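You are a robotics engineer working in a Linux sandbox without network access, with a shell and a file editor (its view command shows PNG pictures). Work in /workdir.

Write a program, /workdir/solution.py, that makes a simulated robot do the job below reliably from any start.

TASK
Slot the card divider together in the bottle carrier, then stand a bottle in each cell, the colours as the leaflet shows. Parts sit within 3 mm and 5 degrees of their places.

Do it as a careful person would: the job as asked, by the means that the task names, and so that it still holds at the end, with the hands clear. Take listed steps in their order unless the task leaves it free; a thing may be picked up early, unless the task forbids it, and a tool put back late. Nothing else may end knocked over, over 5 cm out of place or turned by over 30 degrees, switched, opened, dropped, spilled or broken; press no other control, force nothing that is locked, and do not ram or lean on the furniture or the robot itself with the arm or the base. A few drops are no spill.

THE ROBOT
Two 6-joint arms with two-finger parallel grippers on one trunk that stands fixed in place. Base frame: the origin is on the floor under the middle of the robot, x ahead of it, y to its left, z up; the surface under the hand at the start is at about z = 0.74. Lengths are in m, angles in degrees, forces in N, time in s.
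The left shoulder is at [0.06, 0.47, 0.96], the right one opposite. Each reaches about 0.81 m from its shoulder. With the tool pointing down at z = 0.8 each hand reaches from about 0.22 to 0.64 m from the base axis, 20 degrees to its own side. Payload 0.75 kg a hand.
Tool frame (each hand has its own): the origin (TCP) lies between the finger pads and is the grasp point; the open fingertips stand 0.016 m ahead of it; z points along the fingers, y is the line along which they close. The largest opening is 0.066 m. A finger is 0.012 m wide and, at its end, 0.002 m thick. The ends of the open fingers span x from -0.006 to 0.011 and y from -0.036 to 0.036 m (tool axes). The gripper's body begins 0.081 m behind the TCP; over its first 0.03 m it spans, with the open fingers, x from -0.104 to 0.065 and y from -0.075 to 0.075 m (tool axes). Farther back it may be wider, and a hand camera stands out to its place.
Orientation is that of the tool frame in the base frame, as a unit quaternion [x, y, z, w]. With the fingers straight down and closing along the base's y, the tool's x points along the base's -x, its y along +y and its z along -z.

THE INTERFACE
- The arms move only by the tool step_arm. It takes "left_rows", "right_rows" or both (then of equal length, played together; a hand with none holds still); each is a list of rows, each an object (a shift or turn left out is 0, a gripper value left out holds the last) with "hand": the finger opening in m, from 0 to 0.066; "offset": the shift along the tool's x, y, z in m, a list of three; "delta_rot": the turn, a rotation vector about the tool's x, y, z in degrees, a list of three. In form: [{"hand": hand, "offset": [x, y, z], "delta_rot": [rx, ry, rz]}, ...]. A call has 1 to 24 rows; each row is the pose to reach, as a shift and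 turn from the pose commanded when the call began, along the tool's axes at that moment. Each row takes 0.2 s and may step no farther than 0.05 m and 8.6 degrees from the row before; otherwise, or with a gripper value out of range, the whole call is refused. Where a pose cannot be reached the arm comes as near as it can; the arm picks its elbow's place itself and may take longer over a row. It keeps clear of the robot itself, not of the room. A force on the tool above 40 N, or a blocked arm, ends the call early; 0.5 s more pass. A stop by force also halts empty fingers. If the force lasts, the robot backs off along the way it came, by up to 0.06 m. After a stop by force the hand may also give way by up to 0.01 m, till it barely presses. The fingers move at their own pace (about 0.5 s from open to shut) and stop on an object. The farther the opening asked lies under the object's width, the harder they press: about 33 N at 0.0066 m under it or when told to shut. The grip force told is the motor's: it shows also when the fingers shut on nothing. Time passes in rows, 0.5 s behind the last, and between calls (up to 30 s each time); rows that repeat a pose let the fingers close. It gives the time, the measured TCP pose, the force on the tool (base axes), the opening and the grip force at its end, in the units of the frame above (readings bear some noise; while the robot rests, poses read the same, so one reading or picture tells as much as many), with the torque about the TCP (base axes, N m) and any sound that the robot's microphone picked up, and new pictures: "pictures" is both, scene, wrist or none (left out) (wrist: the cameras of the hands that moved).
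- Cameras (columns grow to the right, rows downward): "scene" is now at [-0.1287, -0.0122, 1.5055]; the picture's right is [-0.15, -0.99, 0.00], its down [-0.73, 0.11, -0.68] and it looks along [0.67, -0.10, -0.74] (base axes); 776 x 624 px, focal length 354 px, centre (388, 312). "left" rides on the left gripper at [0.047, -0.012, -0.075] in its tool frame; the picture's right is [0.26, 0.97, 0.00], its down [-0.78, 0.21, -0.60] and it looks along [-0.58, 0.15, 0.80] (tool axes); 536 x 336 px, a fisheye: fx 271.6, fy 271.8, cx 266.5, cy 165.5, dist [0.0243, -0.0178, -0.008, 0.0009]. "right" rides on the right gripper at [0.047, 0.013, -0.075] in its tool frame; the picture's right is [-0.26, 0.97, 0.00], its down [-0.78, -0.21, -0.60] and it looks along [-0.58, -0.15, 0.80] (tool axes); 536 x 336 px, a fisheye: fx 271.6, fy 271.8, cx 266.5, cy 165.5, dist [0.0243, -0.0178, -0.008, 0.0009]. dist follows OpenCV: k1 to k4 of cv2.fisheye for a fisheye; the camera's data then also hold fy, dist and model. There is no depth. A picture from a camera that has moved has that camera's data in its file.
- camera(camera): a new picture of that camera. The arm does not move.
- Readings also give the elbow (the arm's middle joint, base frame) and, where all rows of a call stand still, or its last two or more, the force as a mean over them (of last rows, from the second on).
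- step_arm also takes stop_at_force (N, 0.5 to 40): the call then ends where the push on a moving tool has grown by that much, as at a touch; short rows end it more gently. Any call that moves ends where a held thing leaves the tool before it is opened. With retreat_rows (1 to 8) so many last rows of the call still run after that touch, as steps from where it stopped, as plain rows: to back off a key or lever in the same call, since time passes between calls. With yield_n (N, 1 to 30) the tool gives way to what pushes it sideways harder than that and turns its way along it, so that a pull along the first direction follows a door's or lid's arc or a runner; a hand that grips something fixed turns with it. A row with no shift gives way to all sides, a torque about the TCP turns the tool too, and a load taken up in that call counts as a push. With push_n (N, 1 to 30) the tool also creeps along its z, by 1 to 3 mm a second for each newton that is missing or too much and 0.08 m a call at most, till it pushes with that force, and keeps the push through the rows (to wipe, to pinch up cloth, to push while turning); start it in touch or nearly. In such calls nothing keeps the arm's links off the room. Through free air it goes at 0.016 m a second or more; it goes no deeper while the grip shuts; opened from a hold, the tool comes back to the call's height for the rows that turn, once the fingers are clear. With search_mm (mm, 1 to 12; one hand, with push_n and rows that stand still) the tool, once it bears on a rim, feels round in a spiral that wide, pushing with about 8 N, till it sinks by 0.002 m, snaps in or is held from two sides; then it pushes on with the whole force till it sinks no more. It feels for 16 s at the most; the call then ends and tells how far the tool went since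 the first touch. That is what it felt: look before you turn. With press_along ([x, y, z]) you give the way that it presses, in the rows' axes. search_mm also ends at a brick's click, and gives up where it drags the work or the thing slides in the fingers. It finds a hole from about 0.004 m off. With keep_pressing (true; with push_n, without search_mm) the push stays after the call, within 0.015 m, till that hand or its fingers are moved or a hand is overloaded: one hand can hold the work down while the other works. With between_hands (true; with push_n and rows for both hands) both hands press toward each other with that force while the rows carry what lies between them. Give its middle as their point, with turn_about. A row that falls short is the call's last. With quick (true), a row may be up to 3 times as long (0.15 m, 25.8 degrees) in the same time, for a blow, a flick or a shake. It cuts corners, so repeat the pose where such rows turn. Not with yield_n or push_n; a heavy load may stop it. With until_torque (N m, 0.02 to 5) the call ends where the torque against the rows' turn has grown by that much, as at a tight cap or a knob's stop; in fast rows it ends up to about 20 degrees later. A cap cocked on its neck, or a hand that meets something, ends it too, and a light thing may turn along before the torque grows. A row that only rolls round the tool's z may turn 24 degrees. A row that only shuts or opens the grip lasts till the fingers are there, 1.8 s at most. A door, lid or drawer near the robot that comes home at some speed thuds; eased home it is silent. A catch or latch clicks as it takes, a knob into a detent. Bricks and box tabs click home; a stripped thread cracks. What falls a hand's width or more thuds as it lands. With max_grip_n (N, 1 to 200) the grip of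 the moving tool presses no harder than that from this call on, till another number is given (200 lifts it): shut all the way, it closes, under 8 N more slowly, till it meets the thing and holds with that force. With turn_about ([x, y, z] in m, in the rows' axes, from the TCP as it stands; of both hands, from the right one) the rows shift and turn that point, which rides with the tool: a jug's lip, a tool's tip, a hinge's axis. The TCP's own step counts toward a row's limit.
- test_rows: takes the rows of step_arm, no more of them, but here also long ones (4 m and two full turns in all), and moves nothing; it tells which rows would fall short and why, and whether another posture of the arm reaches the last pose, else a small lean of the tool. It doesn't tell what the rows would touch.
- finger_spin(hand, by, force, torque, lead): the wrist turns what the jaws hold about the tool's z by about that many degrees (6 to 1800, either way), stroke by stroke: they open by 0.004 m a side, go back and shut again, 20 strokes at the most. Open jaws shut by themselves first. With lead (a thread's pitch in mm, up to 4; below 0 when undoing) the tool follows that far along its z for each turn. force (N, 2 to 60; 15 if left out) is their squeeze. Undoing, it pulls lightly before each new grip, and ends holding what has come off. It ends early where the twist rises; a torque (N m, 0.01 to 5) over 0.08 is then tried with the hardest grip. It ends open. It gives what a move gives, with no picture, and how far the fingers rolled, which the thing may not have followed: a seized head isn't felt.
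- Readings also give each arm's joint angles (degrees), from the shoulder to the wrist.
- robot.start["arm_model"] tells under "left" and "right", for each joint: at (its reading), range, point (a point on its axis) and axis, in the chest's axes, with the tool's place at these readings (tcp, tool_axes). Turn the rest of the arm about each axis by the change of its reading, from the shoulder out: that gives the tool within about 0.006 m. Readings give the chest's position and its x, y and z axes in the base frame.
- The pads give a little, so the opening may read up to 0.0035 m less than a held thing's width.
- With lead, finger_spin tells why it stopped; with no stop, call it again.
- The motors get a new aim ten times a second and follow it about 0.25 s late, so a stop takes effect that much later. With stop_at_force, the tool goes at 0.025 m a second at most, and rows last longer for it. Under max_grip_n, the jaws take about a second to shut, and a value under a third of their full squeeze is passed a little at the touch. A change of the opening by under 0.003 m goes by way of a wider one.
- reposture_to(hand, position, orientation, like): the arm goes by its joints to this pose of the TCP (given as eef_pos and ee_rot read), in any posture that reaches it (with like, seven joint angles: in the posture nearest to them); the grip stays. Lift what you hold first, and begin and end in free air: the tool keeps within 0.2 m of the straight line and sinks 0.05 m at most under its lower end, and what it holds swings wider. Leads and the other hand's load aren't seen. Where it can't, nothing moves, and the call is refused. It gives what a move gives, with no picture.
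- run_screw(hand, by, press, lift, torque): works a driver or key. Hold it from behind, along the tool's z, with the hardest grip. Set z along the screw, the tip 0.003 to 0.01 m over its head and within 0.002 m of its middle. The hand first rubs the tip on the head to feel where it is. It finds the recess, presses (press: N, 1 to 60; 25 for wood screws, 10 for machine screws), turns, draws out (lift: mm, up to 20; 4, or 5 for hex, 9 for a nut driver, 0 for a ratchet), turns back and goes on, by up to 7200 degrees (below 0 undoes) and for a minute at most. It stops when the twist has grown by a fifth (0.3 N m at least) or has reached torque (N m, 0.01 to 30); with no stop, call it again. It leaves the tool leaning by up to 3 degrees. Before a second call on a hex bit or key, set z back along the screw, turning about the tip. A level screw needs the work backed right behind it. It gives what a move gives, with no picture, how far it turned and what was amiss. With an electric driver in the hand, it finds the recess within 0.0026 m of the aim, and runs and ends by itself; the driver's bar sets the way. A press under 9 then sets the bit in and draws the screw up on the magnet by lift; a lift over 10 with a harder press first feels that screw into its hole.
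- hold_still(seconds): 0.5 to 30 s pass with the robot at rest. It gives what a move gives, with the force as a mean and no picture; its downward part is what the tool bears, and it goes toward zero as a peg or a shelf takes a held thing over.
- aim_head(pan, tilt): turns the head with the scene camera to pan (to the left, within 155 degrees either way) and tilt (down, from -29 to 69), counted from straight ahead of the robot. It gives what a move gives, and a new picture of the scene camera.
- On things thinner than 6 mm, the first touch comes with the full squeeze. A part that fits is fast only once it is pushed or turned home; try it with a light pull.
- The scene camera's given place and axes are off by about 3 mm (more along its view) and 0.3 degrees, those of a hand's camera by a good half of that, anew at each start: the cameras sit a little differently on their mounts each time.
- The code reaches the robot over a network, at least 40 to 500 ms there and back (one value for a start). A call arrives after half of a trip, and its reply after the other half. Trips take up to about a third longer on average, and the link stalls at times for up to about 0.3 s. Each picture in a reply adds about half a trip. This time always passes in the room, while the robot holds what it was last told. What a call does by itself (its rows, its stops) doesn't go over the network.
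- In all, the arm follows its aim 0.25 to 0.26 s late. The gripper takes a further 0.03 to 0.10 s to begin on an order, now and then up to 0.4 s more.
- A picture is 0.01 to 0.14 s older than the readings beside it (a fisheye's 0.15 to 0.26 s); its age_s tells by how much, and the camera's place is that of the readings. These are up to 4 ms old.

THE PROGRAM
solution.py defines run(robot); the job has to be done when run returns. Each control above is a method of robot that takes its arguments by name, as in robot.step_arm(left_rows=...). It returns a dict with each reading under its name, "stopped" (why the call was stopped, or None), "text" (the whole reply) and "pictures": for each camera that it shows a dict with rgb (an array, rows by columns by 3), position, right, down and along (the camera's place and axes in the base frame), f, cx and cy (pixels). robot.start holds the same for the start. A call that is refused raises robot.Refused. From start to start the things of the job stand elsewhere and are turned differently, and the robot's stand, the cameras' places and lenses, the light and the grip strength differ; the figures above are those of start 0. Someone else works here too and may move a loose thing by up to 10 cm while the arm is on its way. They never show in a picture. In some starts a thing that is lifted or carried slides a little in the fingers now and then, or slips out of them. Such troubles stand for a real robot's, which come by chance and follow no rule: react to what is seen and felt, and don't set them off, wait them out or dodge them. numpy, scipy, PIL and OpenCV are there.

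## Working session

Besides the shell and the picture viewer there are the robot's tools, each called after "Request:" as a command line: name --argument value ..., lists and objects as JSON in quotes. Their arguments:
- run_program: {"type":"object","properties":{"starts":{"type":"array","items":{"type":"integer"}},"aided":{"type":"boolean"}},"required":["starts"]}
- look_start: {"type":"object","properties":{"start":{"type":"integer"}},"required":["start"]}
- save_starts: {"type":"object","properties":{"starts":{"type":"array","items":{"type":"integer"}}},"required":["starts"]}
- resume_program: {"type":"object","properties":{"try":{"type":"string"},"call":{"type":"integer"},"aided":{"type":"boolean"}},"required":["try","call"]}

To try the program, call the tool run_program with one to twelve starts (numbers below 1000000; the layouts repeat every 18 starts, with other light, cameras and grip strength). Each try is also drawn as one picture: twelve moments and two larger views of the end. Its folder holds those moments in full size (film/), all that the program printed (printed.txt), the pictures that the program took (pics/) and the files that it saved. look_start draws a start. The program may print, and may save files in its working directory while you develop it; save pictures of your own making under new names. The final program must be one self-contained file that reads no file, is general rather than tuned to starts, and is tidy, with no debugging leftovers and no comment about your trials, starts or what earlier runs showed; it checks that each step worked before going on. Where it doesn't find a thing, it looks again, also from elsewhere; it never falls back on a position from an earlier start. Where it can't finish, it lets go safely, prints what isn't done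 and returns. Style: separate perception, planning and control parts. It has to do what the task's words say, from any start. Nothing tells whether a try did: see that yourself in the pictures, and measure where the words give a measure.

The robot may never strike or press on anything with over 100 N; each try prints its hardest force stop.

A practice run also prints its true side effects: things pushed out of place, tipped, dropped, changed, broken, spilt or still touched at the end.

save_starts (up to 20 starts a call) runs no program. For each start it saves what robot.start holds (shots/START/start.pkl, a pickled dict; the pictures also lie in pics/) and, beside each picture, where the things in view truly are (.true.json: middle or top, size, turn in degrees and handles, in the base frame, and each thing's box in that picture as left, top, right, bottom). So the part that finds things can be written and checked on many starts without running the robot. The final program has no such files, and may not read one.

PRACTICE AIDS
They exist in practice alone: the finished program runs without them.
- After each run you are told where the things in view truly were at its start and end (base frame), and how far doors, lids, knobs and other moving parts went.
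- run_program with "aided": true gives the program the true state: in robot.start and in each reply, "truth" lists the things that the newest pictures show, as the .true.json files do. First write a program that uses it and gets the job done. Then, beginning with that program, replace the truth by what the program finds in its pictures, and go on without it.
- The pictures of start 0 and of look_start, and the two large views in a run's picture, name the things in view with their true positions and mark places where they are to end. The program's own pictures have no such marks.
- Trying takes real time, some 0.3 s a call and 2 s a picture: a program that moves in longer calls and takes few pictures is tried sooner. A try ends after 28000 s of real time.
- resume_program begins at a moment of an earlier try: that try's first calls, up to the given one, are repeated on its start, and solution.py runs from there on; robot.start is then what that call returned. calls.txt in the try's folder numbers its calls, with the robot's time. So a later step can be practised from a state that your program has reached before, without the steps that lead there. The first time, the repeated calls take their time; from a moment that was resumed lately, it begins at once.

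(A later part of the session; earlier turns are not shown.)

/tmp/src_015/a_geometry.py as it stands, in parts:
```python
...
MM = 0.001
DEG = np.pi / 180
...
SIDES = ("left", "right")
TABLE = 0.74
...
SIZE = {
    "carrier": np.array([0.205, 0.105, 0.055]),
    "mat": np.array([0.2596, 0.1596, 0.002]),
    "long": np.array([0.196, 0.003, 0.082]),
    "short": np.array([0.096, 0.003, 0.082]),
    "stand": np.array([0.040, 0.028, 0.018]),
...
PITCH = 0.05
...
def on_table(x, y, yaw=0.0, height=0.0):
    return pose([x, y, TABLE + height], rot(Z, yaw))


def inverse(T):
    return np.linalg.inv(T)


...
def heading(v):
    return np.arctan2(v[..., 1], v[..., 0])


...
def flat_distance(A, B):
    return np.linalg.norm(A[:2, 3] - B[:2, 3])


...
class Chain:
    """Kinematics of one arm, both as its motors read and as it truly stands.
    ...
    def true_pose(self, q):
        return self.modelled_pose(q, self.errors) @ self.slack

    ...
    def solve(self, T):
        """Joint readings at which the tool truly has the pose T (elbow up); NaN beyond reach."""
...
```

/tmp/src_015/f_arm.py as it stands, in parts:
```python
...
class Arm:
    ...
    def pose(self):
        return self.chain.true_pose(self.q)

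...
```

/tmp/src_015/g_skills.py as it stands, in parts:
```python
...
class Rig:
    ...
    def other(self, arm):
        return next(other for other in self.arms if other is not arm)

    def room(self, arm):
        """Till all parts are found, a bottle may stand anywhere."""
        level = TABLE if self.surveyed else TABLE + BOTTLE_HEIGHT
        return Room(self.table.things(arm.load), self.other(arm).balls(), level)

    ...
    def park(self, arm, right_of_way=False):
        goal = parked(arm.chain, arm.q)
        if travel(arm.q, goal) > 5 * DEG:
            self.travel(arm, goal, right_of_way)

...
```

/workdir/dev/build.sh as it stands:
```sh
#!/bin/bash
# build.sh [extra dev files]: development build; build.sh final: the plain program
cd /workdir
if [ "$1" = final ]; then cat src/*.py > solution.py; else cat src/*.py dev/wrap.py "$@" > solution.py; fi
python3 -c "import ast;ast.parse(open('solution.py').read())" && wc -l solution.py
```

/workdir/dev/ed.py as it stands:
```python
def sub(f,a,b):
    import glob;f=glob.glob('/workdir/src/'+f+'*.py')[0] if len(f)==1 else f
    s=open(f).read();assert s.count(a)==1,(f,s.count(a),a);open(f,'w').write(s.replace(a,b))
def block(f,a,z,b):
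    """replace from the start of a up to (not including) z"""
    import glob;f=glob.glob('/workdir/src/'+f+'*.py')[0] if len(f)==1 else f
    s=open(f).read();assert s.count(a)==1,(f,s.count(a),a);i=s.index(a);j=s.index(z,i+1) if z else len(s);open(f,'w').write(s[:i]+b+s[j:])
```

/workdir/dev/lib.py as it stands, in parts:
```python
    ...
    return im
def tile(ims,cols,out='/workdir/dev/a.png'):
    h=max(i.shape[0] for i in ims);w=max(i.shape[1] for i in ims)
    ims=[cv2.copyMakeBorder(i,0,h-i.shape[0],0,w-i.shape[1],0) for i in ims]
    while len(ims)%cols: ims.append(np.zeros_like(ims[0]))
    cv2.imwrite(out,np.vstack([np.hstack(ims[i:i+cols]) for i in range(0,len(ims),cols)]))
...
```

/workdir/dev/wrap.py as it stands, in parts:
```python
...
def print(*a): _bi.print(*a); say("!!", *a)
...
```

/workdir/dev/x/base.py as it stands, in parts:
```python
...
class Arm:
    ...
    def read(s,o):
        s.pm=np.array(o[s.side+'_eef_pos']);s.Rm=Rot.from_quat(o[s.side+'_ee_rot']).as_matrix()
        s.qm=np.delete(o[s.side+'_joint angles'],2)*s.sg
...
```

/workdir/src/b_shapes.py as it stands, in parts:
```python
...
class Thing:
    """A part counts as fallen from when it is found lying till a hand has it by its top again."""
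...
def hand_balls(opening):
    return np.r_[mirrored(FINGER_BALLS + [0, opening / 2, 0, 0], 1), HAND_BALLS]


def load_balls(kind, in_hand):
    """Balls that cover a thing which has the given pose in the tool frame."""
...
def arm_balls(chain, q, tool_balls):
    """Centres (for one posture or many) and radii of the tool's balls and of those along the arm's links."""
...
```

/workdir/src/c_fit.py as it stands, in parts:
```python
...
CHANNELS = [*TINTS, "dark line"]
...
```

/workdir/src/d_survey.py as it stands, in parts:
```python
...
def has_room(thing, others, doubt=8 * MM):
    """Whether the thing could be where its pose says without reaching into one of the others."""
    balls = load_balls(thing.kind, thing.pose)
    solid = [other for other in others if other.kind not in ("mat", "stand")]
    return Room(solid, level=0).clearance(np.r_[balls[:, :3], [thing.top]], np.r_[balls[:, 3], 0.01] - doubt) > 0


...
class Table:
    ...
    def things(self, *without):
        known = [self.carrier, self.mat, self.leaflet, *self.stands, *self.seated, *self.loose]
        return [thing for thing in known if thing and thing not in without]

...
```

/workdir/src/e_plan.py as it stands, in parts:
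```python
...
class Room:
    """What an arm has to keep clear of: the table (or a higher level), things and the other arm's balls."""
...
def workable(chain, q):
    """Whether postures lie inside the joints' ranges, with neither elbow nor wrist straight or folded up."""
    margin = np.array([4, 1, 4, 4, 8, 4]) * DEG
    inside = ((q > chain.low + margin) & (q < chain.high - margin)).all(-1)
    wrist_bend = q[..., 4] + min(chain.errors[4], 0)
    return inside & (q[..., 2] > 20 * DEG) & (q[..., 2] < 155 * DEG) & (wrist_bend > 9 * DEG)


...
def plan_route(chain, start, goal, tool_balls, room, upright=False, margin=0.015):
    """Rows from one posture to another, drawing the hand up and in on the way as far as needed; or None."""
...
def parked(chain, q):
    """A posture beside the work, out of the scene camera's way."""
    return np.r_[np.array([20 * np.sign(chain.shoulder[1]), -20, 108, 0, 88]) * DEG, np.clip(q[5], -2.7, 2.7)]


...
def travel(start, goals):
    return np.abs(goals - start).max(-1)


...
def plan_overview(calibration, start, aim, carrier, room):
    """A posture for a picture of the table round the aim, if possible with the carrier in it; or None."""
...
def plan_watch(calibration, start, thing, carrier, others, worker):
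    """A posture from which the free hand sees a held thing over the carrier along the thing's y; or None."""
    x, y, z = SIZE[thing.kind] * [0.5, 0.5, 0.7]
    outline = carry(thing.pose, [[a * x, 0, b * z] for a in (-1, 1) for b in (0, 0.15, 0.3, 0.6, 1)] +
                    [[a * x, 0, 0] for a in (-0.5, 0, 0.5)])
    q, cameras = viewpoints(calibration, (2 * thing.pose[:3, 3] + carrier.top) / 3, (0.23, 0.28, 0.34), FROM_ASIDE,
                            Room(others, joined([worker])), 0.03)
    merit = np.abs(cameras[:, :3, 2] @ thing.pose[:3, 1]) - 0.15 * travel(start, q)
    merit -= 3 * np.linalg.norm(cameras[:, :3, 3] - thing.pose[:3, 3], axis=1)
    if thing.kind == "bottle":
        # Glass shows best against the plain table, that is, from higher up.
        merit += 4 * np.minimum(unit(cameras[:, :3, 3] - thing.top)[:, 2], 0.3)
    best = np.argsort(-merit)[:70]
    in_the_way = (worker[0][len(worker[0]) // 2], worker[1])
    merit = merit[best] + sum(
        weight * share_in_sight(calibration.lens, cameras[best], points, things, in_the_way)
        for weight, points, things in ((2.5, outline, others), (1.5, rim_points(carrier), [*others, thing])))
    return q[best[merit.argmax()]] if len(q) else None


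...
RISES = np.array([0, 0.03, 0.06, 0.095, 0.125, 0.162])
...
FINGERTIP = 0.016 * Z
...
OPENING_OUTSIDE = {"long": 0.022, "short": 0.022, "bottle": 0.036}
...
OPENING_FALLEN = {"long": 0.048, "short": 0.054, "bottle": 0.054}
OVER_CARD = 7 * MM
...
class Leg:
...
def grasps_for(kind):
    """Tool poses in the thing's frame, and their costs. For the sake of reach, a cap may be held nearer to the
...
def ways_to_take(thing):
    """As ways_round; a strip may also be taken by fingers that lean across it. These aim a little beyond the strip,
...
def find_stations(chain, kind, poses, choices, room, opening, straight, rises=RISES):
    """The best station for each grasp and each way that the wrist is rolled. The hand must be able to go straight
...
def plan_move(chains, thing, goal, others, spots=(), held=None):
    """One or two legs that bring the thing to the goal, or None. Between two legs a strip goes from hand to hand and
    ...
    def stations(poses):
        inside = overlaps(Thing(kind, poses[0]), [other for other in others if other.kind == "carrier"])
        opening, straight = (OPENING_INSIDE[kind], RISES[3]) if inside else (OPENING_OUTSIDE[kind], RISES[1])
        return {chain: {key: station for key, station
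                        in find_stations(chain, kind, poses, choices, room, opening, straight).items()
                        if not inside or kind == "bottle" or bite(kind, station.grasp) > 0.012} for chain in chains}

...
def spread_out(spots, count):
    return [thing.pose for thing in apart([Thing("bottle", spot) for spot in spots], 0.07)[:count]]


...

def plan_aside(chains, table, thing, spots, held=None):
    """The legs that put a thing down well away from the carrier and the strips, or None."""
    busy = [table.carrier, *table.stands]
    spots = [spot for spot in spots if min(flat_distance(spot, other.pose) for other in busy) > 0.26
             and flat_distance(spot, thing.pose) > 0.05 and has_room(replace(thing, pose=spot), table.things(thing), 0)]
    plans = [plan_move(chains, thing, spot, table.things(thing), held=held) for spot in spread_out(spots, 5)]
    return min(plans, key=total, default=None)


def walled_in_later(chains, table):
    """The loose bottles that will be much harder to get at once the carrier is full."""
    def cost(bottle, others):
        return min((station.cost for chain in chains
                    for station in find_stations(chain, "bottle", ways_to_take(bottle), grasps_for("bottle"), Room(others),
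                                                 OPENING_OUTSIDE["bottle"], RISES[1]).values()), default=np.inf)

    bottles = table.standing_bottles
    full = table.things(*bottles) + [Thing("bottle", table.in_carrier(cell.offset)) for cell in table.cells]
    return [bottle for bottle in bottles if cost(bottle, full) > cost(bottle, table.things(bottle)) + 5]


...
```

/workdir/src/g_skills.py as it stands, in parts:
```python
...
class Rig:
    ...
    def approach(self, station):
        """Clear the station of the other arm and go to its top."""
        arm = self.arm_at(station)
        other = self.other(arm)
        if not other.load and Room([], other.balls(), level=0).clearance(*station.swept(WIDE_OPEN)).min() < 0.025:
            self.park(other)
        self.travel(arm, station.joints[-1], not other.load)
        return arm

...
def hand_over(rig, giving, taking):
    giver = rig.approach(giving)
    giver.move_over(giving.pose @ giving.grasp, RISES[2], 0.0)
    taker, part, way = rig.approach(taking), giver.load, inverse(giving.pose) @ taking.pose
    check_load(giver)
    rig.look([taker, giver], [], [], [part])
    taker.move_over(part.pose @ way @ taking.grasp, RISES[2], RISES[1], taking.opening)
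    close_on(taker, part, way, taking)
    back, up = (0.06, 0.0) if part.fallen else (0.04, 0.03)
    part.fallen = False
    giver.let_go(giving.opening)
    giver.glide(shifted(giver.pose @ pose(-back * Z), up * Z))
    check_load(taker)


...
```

```bash
cd /workdir && grep -n "PLAN\|!!\|PARTS" runs/016_start58/trace.txt | head -20; echo; grep -n "PLAN\|!!\|PARTS" runs/016_start59/trace.txt | head -14; grep -n -B12 "no free way" runs/016_start59/trace.txt | cut -c1-230 | head -40
```

```text
40:[63 142s] PARTS 9.8s 17
53:[63 142s] PLAN 0.3s ('long strip', array([592.4, 276.8, 740. ]), 'long grooves', [('left', 35, 0.8)])
62:[74 179s] PLAN 0.1s ('long strip', array([590.1, 278.5, 902.3]), 'long grooves', [('left', 35, 0.5)])
81:[93 211s] PLAN 4.3s ('clear bottle', array([299.6, -20.7, 740. ]), None, [('right', 35, 0.7)])
89:[102 234s] PLAN 1.2s ('clear bottle', array([301.5, -22.7, 899.8]), None, [('right', 35, 0.4)])
91:[103 240s] !! Trouble: the right arm stopped: dev drop.
112:[135 302s] PARTS 2.0s 7
122:[135 302s] PLAN 2.7s ('clear bottle', array([ 659.4, -149.6,  761.7]), None, [('right', 78, 13.5), ('left', 35, 0.3)])
130:[144 350s] PLAN 0.5s ('clear bottle', array([ 646. , -155.5,  921.5]), None, [('right', 78, 0.6), ('left', 35, 0.3)])
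141:[156 373s] PLAN 2.0s ('clear bottle', array([360.5,   1. , 937.9]), None, [('left', 35, 1.0)])
151:[168 398s] PLAN 3.4s ('blue bottle', array([ 579.2, -247.2,  762.6]), None, [('right', 90, 2.7), ('left', 35, 0.2)])
159:[177 420s] PLAN 0.4s ('blue bottle', array([ 578.3, -245.9,  924.4]), None, [('right', 90, 0.6), ('left', 35, 0.2)])
170:[192 455s] PLAN 1.1s None
171:[192 455s] !! Trouble: no way to fill the middle slot.
172:[194 459s] PLAN 1.3s None
173:[194 459s] !! Trouble: no way to fill the middle slot.
174:[196 463s] PLAN 1.4s None
175:[196 463s] !! Trouble: no way to fill the middle slot.
176:[198 467s] PLAN 1.3s None
177:[198 467s] !! Trouble: no way to fill the middle slot.

40:[61 110s] PARTS 10.4s 17
53:[61 110s] PLAN 4.1s ('amber bottle', array([ 532.9, -150.4,  740. ]), None, [('right', 35, 0.7)])
61:[70 141s] PLAN 2.0s ('amber bottle', array([ 534.6, -152. ,  897.6]), None, [('right', 35, 0.4)])
64:[73 153s] !! Trouble: the right arm stopped: dev drop.
83:[103 203s] PARTS 2.7s 7
95:[103 203s] PLAN 5.2s ('amber bottle', array([434.6,  25.1, 762.6]), None, [('left', 90, 2.3), ('right', 35, 0.2)])
103:[113 244s] PLAN 0.6s ('amber bottle', array([433.5,  23.6, 923.9]), None, [('left', 90, 0.6), ('right', 35, 0.2)])
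113:[126 273s] PLAN 2.2s ('amber bottle', array([362.3,   1.8, 938.8]), None, [('right', 35, 0.4)])
114:[126 273s] !! Trouble: the left arm has no free way.
115:[128 278s] !! Trouble: the left arm has no free way.
116:[130 281s] !! Trouble: the left arm has no free way.
117:[132 284s] !! Trouble: the left arm has no free way.
118:[132 284s] !! PHASE 2
138:[166 345s] PARTS 3.6s 7
102-[113 244s]     mv l 10 [437.8  79.  926.4] e [-0.   0.2 -0.6  0.2 -0.1  0. ] F [1.0, 0.5, -2.6] q [ -45.   40.   55.   -2.   86. -130.]
103-[113 244s] PLAN 0.6s ('amber bottle', array([433.5,  23.6, 923.9]), None, [('left', 90, 0.6), ('right', 35, 0.2)])
104-[114 250s]     mv l 22 [ 358.4    0.9 1055.7] e [ 0.4  0.2 -0.9 -0.2  0.3  0.1] F [1.3, -3.2, -1.9] q [ -71.   16.  110.  122.   53. -137.]
105-[115 252s]     mv l 5 [358.4   0.9 995.7] e [ 0.8  1.  -0.3  0.2  0.2  0.1] F [0.3, -0.5, 0.5] q [ -71.   24.  112.  127.   59. -146.]
106-[118 265s]     mv r 58 [ 360.   -0. 1128.] e [-0.5 -0.1 -1.1  0.1  0.1 -0.2] F [-2.9, -5.7, -2.9] q [  63.   19.   58.  -15.   70. -153.]
107-[121 266s]   look True amber bottle [0.96, 0.62] err[ 0.  -0.9 -0.7] lean 0.0/0 moved [-0.1 -0.4 -0.4  0.  -0.   0. ] [ 0.3  0.5  1.1 -0.1 -0.   0. ] [ 2.4  0.6  1.6 -0.5 -0.3  0.2]
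108-[122 268s]     mv r 3 [ 362.2    1.8 1096.8] e [ 1.  -1.  -0.   0.1 -0.1 -0.3] F [2.4, 5.7, 2.2] q [  63.   19.   65.  -16.   64. -152.]
109-[123 270s]     mv r 5 [ 362.2    1.8 1066.8] e [ 0.4  0.6  2.6  0.1 -0.1 -0.2] F [1.8, 3.4, 1.2] q [  63.   18.   70.  -17.   58. -151.]
110-[124 270s]     grip r 0.0 0.0184 e [-0.1  0.1 -1.2  0.1 -0.1  0.1] F [0.2, 1.7, 1.0]
111-[125 272s]     grip l 0.054 0.0538 e [ 0.   0.7  0.1 -0.1 -0.1  0.1] F [0.3, -0.2, -1.1]
112-[126 273s]     mv l 5 [306.6  33.  994.2] e [-0.1 -0.6 -0.8  0.2 -0.1  0.1] F [1.6, -3.3, -2.3] q [ -78.   19.  123.  122.   66. -147.]
113-[126 273s] PLAN 2.2s ('amber bottle', array([362.3,   1.8, 938.8]), None, [('right', 35, 0.4)])
114:[126 273s] !! Trouble: the left arm has no free way.
115:[128 278s] !! Trouble: the left arm has no free way.
116:[130 281s] !! Trouble: the left arm has no free way.
117:[132 284s] !! Trouble: the left arm has no free way.
```

```bash
cd /workdir/dev && export OMP_NUM_THREADS=1; cat > /tmp/q3.py <<'EOF'
import sys,re;sys.path.insert(0,'/workdir/dev')
from lib import *
# after each rescue hand-over: can the giver park, can the taker park?
for tr in sorted(glob.glob('/workdir/runs/01[56]*/trace.txt')):
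    st=pickle.load(open(tr.replace('trace.txt','log.pkl'),'rb'))[0];ch={s[0]:Chain(s,st) for s in SIDES};L=open(tr).read().split('\n');q={}
    for i,l in enumerate(L):
        m=re.search(r'mv (.) .* q \[(.*)\]',l)
        if m:q[m[1]]=np.array(m[2].split(),float)*DEG
        if 'PLAN' in l:kind='bottle' if 'bottle' in l else 'long' if 'long s' in l else 'short'
        if m and re.search(r'grip . 0.0(54|48) ',L[i-1]) and re.search(r'grip . 0.0 ',L[i-2]):
            g=m[1];t='lr'[g=='l'];out=[]
            Tt=ch[t].true_pose(q[t]);P=on_table(*Tt[:2,3],heading(Tt[:3,2]),Tt[2,3]-TABLE-(.128 if kind=='bottle' else .072))@pose(X*.027*(kind!='bottle'));th=Thing(kind,P)
            for extra in (0,.03,.06):
                qg=ch[g].solve(ch[g].true_pose(q[g])@pose(-extra*Z))
                if np.isnan(qg).any() or not workable(ch[g],qg):out.append('X');continue
                a=plan_route(ch[g],qg,parked(ch[g],qg),hand_balls(.066),Room([th],arm_balls(ch[t],q[t],hand_balls(.02))))
                b=plan_route(ch[t],q[t],parked(ch[t],q[t]),np.r_[hand_balls(.02),load_balls(kind,inverse(Tt)@P)],Room([],arm_balls(ch[g],qg,hand_balls(.054))))
                out.append((int(a is not None),int(b is not None)))
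            print(tr[14:25],kind,g,round(heading(ch[g].true_pose(q[g])[:3,2])/DEG),out)
EOF
python /tmp/q3.py
```

```text
015_start47 bottle r 19 [(1, 1), (1, 1), (1, 1)]
015_start48 short l 2 [(0, 1), (1, 1), (1, 1)]
015_start48 bottle r -7 [(0, 1), (1, 1), (1, 1)]
015_start49 bottle r 92 [(1, 1), (1, 1), (1, 1)]
015_start50 long l -143 [(1, 1), (1, 1), (1, 1)]
015_start52 bottle r 132 [(1, 1), (1, 1), (1, 1)]
015_start52 bottle r -6 [(0, 1), (1, 1), (1, 1)]
015_start54 bottle r 94 [(1, 1), (1, 1), (1, 1)]
015_start54 bottle r 95 [(1, 1), (1, 1), (1, 1)]
016_start58 bottle r 31 [(1, 1), (1, 1), (1, 1)]
016_start58 bottle r 32 [(1, 1), (1, 1), (1, 1)]
016_start58 bottle l -90 [(1, 1), (1, 1), (1, 1)]
016_start59 bottle l -27 [(1, 1), (1, 1), (1, 1)]
016_start59 bottle r 31 [(1, 1), (1, 1), (1, 1)]
016_start60 long l -92 [(1, 1), (1, 1), (1, 1)]
016_start61 short l -88 [(1, 1), (1, 1), (1, 1)]
016_start61 bottle r 87 [(1, 1), (1, 1), (1, 1)]
016_start62 long l -75 [(1, 1), (1, 1), (1, 1)]
016_start63 bottle r 91 [(1, 1), (1, 1), (1, 1)]
016_start63 bottle r 91 [(1, 1), (1, 1), (1, 1)]
016_start65 bottle l -30 [(1, 1), (1, 1), (1, 1)]
```

```bash
cd /workdir/dev && python - <<'EOF'
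from ed import *
sub('g','''            self.park(other)
        self.travel(arm, station''','''            self.park(other, right_of_way=True)
        self.travel(arm, station''')
sub('g','(0.06, 0.0) if part.fallen','(0.1, 0.0) if part.fallen')
block('e','def plan_aside','def walled_in_later','''def plan_aside(chains, table, thing, spots, held=None):
    """The legs that put a thing down well away from the carrier and the strips, or None. What a hand holds already
    may have to go nearer to them."""
    busy, others = [table.carrier, *table.stands], table.things(thing)
    spots = [spot for spot in spots
             if flat_distance(spot, thing.pose) > 0.05 and has_room(replace(thing, pose=spot), others, 0)]
    for least, most in [(0.26, np.inf), (0.2, 0.26), (0.0, 0.2)][:3 if held else 1]:
        zone = [spot for spot in spots if least < min(flat_distance(spot, other.pose) for other in busy) <= most]
        legs = min((plan_move(chains, thing, spot, others, held=held) for spot in spread_out(zone, 5)),
                   key=total, default=None)
        if legs:
            return legs
    return None


''')
EOF
cd ..; grep -n "PLAN\|!!\|PARTS" runs/016_start64/trace.txt | head -30 | cut -c1-200;  grep -n "PLAN\|!!\|PARTS" runs/016_start65/trace.txt | head -30| cut -c1-200
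```

```text
40:[60 120s] PARTS 11.1s 17
53:[60 120s] PLAN 0.3s ('long strip', array([647.6, 227.4, 740. ]), 'long grooves', [('left', 42, 3.0)])
63:[72 158s] PLAN 0.1s ('long strip', array([644.8, 227.9, 903. ]), 'long grooves', [('left', 42, 1.6)])
65:[73 160s] !! Trouble: the left arm stopped: dev drop.
84:[101 209s] PARTS 4.4s 7
96:[101 209s] PLAN 0.0s None
97:[101 209s] !! Trouble: no way to fill the long grooves.
115:[129 288s] PARTS 5.2s 7
127:[129 288s] PLAN 0.0s None
128:[129 288s] !! Trouble: no way to fill the long grooves.
146:[158 367s] PARTS 5.8s 7
158:[158 367s] PLAN 0.0s None
159:[158 367s] !! Trouble: no way to fill the long grooves.
177:[187 452s] PARTS 5.8s 7
189:[187 452s] PLAN 0.0s None
190:[187 452s] !! Trouble: no way to fill the long grooves.
191:[187 452s] !! PHASE 2
209:[219 543s] PARTS 3.5s 7
218:[219 543s] PLAN 6.2s ('amber bottle', array([ 692.7, -112.1,  740. ]), 'back cell 2', [('right', 54, 3.5)])
226:[230 580s] !! Trouble: the right arm stopped: dev drop.
246:[260 636s] PARTS 3.2s 7
255:[260 636s] PLAN 3.3s ('amber bottle', array([ 679. , -122.2,  740. ]), 'back cell 2', [('right', 48, 2.3)])
263:[270 662s] PLAN 0.2s ('amber bottle', array([ 670.4, -130.7,  907.8]), 'back cell 2', [('right', 48, 0.5)])
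270:[278 679s] !! Trouble: the right arm stopped: dev drop.
290:[308 732s] PARTS 4.0s 7
314:[334 805s] PARTS 5.5s 14
338:[360 883s] PARTS 6.3s 21
346:[360 883s] !! Trouble: no part found for the front cell 3.
364:[388 961s] PARTS 3.0s 7
388:[413 1031s] PARTS 4.4s 14
40:[61 126s] PARTS 10.8s 17
53:[61 126s] PLAN 0.3s ('long strip', array([592.7, 235.1, 740. ]), 'long grooves', [('left', 35, 0.9)])
62:[72 164s] PLAN 0.1s ('long strip', array([589. , 237. , 899.7]), 'long grooves', [('left', 35, 0.5)])
81:[91 195s] PLAN 3.5s ('blue bottle', array([284.5, -21.1, 740. ]), None, [('right', 35, 0.8)])
89:[101 220s] PLAN 1.4s ('blue bottle', array([285.8, -22.1, 899.9]), None, [('right', 35, 0.4)])
91:[102 224s] !! Trouble: the right arm stopped: dev drop.
112:[133 284s] PARTS 2.7s 7
139:[156 349s] PARTS 4.1s 14
166:[181 426s] PARTS 4.8s 21
177:[181 426s] PLAN 5.6s ('blue bottle', array([284.2, -10. , 762. ]), None, [('left', 90, 2.3), ('right', 35, 0.2)])
185:[190 473s] PLAN 0.6s ('blue bottle', array([284.2, -13.9, 922.2]), None, [('left', 90, 0.6), ('right', 35, 0.2)])
195:[202 498s] PLAN 1.1s ('blue bottle', array([362.6,   0.2, 941. ]), None, [('right', 35, 0.5)])
204:[212 517s] PLAN 0.1s ('short strip', array([453.4, 153.1, 740. ]), 'middle slot', [('left', 42, 2.0)])
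213:[223 540s] PLAN 0.1s ('short strip', array([453.4, 154.5, 900.2]), 'middle slot', [('left', 42, 1.2)])
215:[224 543s] !! Trouble: the left arm stopped: dev drop.
235:[253 599s] PARTS 4.5s 7
262:[277 675s] PARTS 4.6s 14
289:[301 751s] PARTS 5.9s 21
300:[301 751s] !! Trouble: no part found for the left slot.
318:[329 835s] PARTS 4.9s 7
345:[353 909s] PARTS 4.8s 14
372:[377 984s] PARTS 6.0s 21
383:[377 984s] !! Trouble: no part found for the left slot.
401:[406 1077s] PARTS 3.5s 7
412:[406 1077s] PLAN 0.1s ('short strip', array([452.4, 222.8, 740. ]), 'middle slot', [('left', 42, 2.2)])
422:[418 1126s] PLAN 0.1s ('short strip', array([452.3, 222.7, 899.8]), 'middle slot', [('left', 42, 1.2)])
446:[442 1167s] !! PHASE OK
447:[442 1167s] !! PHASE 2
468:[476 1234s] PARTS 6.4s 7
477:[476 1234s] PLAN 4.4s ('amber bottle', array([ 635.5, -330.2,  740. ]), 'back cell 2', [('right', 35, 0.7)])
```

```bash
cd /workdir && dev/build.sh final && awk 'length>120{print FILENAME": "FNR": "length": "$0}' src/*.py; sed -n 125,241p src/a_geometry.py; python - <<'EOF'
import ast,re,collections
s=open('/workdir/solution.py').read();t=ast.parse(s)
words=collections.Counter(re.findall(r'[A-Za-z_]\w*',re.sub(r'""".*?"""|#[^\n]*','',s,flags=re.S)))
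for n in ast.walk(t):
    names=[n.name] if isinstance(n,(ast.FunctionDef,ast.ClassDef)) else [n.id] if isinstance(n,ast.Name) and isinstance(n.ctx,ast.Store) else [n.attr] if isinstance(n,ast.Attribute) and isinstance(n.ctx,ast.Store) else []
    for x in names:
        if words[x]<2:print('unused',x)
for f in ast.walk(t):
    if isinstance(f,ast.FunctionDef):
        st={n.id for n in ast.walk(f) if isinstance(n,ast.Name) and isinstance(n.ctx,ast.Store)}|{a.arg for a in f.args.args}
        ld={n.id for n in ast.walk(f) if isinstance(n,ast.Name) and isinstance(n.ctx,ast.Load)}
        if st-ld-{'_','self'}:print(f.name,st-ld)
EOF
```

```text
2207 solution.py
src/d_survey.py: 45: 121:             slope = np.array(np.gradient(cv2.remap(view.channels[CHANNELS.index(tint)], pixels, None, cv2.INTER_LINEAR)))
src/e_plan.py: 239: 121:         holds = [([side * (x + MM + OPENING_FALLEN[kind] / 2), -OVER_CARD, edge], np.pi / 2, FINGERTIP[2], 1 - x / PITCH)
src/e_plan.py: 422: 123:                     for station in find_stations(chain, "bottle", ways_to_take(bottle), grasps_for("bottle"), Room(others),
src/h_job.py: 54: 121:             goal = plan_overview(arm.calibration, arm.q, aside + [x, y, TABLE + 0.06], table.carrier, self.rig.room(arm))
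    return rot(Z, azimuth) @ rot(Y, np.pi - np.asarray(tilt)) @ rot(Z, roll)


HALF_TURN = pose(rotation=rot(Z, np.pi))


class Chain:
    """Kinematics of one arm, both as its motors read and as it truly stands.

    `errors` holds six joint offsets, six sags per N m of gravity torque, a shift of the whole arm, and the twist of
    the hand's camera on its mount. `slack` is what these left unexplained in the last picture.
    """

    UPPER_ARM = np.array([0.05955, 0.0, 0.3])
    FOREARM = 0.3
    HAND = 0.1997
    ERROR_SPREAD = np.r_[np.array([2, 1.5, 2, 3.5, 3, 4, 0.01, 0.1, 0.3, 0.3, 0.3, 0.3]) * DEG,
                         [8 * MM] * 3, [1.3 * MM] * 3, [0.2 * DEG] * 3]

    def __init__(self, side, start):
        model = start["arm_model"][side]
        limits = np.delete(model["range"], 2, axis=0) * DEG
        self.side = side
        self.signs = np.array([-1, 1, 1, -1, 1, -1]) if model["axis"][0][2] < 0 else np.ones(6)
        self.low, self.high = limits.T
        self.shoulder = np.array(model["point"][1]) + np.round(start["chest position"], 3)
        self.errors = np.zeros(len(self.ERROR_SPREAD))
        self.slack = np.eye(4)

    def links(self, q):
        """Elbow, wrist and the rotations of the six links."""
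        rotations = [rot(Z, q[..., 0])]
        for k, axis in enumerate((Y, Y, Z, Y, Z), 1):
            rotations.append(rotations[-1] @ rot(axis, q[..., k]))
        elbow = self.shoulder + rotations[1] @ self.UPPER_ARM
        return elbow, elbow + rotations[2][..., 2] * self.FOREARM, rotations

    def read_pose(self, q):
        _, wrist, rotations = self.links(q)
        return pose(wrist + rotations[5][..., 2] * self.HAND, rotations[5])

    def gravity(self, q, burden=0.0):
        """Torque about each joint of the arm's weight and of a weight in the fingers."""
        elbow, wrist, R = self.links(q)
        weights = [(1, 7.8, self.shoulder + R[1] @ [0.02, 0, 0.21]), (2, 2.9, elbow + R[2] @ [0, 0, 0.105]),
                   (3, 3.9, elbow + R[2] @ [0, 0, 0.25]), (4, 1.1, wrist + R[4] @ [0, 0, 0.047]),
                   (5, 5.9, wrist + R[5] @ [-0.024, 0, 0.11]), (5, burden, wrist + R[5] @ [0, 0, self.HAND])]
        origins = [self.shoulder, self.shoulder, elbow, wrist, wrist, wrist]
        axes = [R[k][..., column] for k, column in enumerate((2, 1, 1, 2, 1, 2))]
        torque = np.zeros(q.shape)
        for joint, (link, weight, centre) in itertools.product(range(1, 6), weights):
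            if link >= joint:
                arm, axis = centre - origins[joint], axes[joint]
                torque[..., joint] += weight * (arm[..., 0] * axis[..., 1] - arm[..., 1] * axis[..., 0])
        return torque

    def true_joints(self, q, errors=None):
        errors = self.errors if errors is None else errors
        return q + errors[..., :6] + errors[..., 6:12] * self.gravity(q)

    def modelled_pose(self, q, errors):
        return shifted(self.read_pose(self.true_joints(q, errors)), errors[..., 12:15])

    def true_pose(self, q):
        return self.modelled_pose(q, self.errors) @ self.slack

    def wrist_offset(self, T):
        """From the shoulder to the wrist for a true tool pose."""
        return T[..., :3, 3] - T[..., :3, 2] * self.HAND - self.errors[12:15] - self.shoulder

    def solve(self, T):
        """Joint readings at which the tool truly has the pose T (elbow up); NaN beyond reach."""
        T = T @ inverse(self.slack)
        wrist = self.wrist_offset(T)
        span, upper = np.linalg.norm(wrist, axis=-1), np.linalg.norm(self.UPPER_ARM)
        crank = np.arctan2(self.UPPER_ARM[0], self.UPPER_ARM[2])
        with np.errstate(invalid="ignore"):
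            elbow = np.arccos((span ** 2 - upper ** 2 - self.FOREARM ** 2) / (2 * upper * self.FOREARM)) + crank
            rise = np.arccos((span ** 2 + upper ** 2 - self.FOREARM ** 2) / (2 * upper * span))
        shoulder = np.arccos(wrist[..., 2] / span) - rise - crank
        M = np.swapaxes(rot(Z, heading(wrist)) @ rot(Y, shoulder + elbow), -1, -2) @ T[..., :3, :3]
        true = np.stack([heading(wrist), shoulder, elbow, np.arctan2(M[..., 1, 2], M[..., 0, 2]),
                         np.arccos(np.clip(M[..., 2, 2], -1, 1)), np.arctan2(M[..., 2, 1], -M[..., 2, 0])], -1)
        q = true - self.errors[:6]
        return q - self.errors[6:12] * self.gravity(q)

    def divide(self, stops, shift, turn):
        """Joint angles from the first stop (left out) through the others, no step moving the tool by more."""
        path = []
        for a, b in zip(stops, stops[1:]):
            steps, excess = 0, np.inf
            while excess > 1:
                steps = max(steps + 1, int(steps * min(excess, 100)))
                q = np.linspace(a, b, steps + 1)
                T = self.read_pose(q)
                D = inverse(T[:-1]) @ T[1:]
                excess = max(np.linalg.norm(D[:, :3, 3], axis=1).max() / shift, np.abs(b - a).max() / steps / 2 / turn,
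                             Rotation.from_matrix(D[:, :3, :3]).magnitude().max() / turn)
            path.extend(q[1:])

    def jacobian(self, q):
        """Twist of the tool about its TCP for each joint."""
        elbow, wrist, R = self.links(q)
        tcp = wrist + R[5][:, 2] * self.HAND
        axes = np.array([R[k][:, column] for k, column in enumerate((2, 1, 1, 2, 1, 2))])
        origins = np.array([self.shoulder, self.shoulder, elbow, wrist, wrist, wrist])
        return np.c_[np.cross(axes, tcp - origins), axes].T

    def joints_from(self, reply):
        """Joint angles that best agree with both the rounded joint readings and the read tool pose."""
        q = np.delete(reply[self.side + "_joint angles"], 2) * DEG * self.signs
        read = pose(reply[self.side + "_eef_pos"], Rotation.from_quat(reply[self.side + "_ee_rot"]).as_matrix())
        weight = 1 / np.r_[[0.2 * MM] * 3, [0.05 * DEG] * 3]
        rows = np.r_[self.jacobian(q) * weight[:, None], np.eye(6) / (0.035 * DEG)]
        gap = twist_between(self.read_pose(q), read, read[:3, 3]) * weight
        return q + np.linalg.lstsq(rows, np.r_[gap, np.zeros(6)], rcond=None)[0]
unused run
plan_watch {'y'}
```

```bash
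cd /workdir/dev && python - <<'EOF'
from ed import *
sub('d','''            slope = np.array(np.gradient(cv2.remap(view.channels[CHANNELS.index(tint)], pixels, None, cv2.INTER_LINEAR)))
''','''            from_above = cv2.remap(view.channels[CHANNELS.index(tint)], pixels, None, cv2.INTER_LINEAR)
            slope = np.array(np.gradient(from_above))
''')
sub('e','''        holds = [([side * (x + MM + OPENING_FALLEN[kind] / 2), -OVER_CARD, edge], np.pi / 2, FINGERTIP[2], 1 - x / PITCH)
''','''        beside = MM + OPENING_FALLEN[kind] / 2
        holds = [([side * (x + beside), -OVER_CARD, edge], np.pi / 2, FINGERTIP[2], 1 - x / PITCH)
''')
sub('e','''        return min((station.cost for chain in chains
                    for station in find_stations(chain, "bottle", ways_to_take(bottle), grasps_for("bottle"), Room(others),
                                                 OPENING_OUTSIDE["bottle"], RISES[1]).values()), default=np.inf)
''','''        found = [find_stations(chain, "bottle", ways_to_take(bottle), grasps_for("bottle"), Room(others),
                               OPENING_OUTSIDE["bottle"], RISES[1]) for chain in chains]
        return min((station.cost for stations in found for station in stations.values()), default=np.inf)
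''')
sub('e','x, y, z = SIZE[thing.kind] * [0.5, 0.5, 0.7]','x, _, z = SIZE[thing.kind] * [0.5, 0.5, 0.7]')
sub('h','''            goal = plan_overview(arm.calibration, arm.q, aside + [x, y, TABLE + 0.06], table.carrier, self.rig.room(arm))
''','''            aim = aside + [x, y, TABLE + 0.06]
            goal = plan_overview(arm.calibration, arm.q, aim, table.carrier, self.rig.room(arm))
''')
EOF
cd ..; dev/build.sh && OMP_NUM_THREADS=1 python dev/dry.py 7 | tail -3; cp -r src /tmp/src_017
```

```text
2283 solution.py
Done: the divider and all bottles are in place.
7 sim 758 pics 144 calls 378 cpu 55
```

```bash
cd /workdir && dev/build.sh final && md5sum solution.py
```

```text
2210 solution.py
eaf2778946328a72641ce355ab38c9ea  solution.py
```

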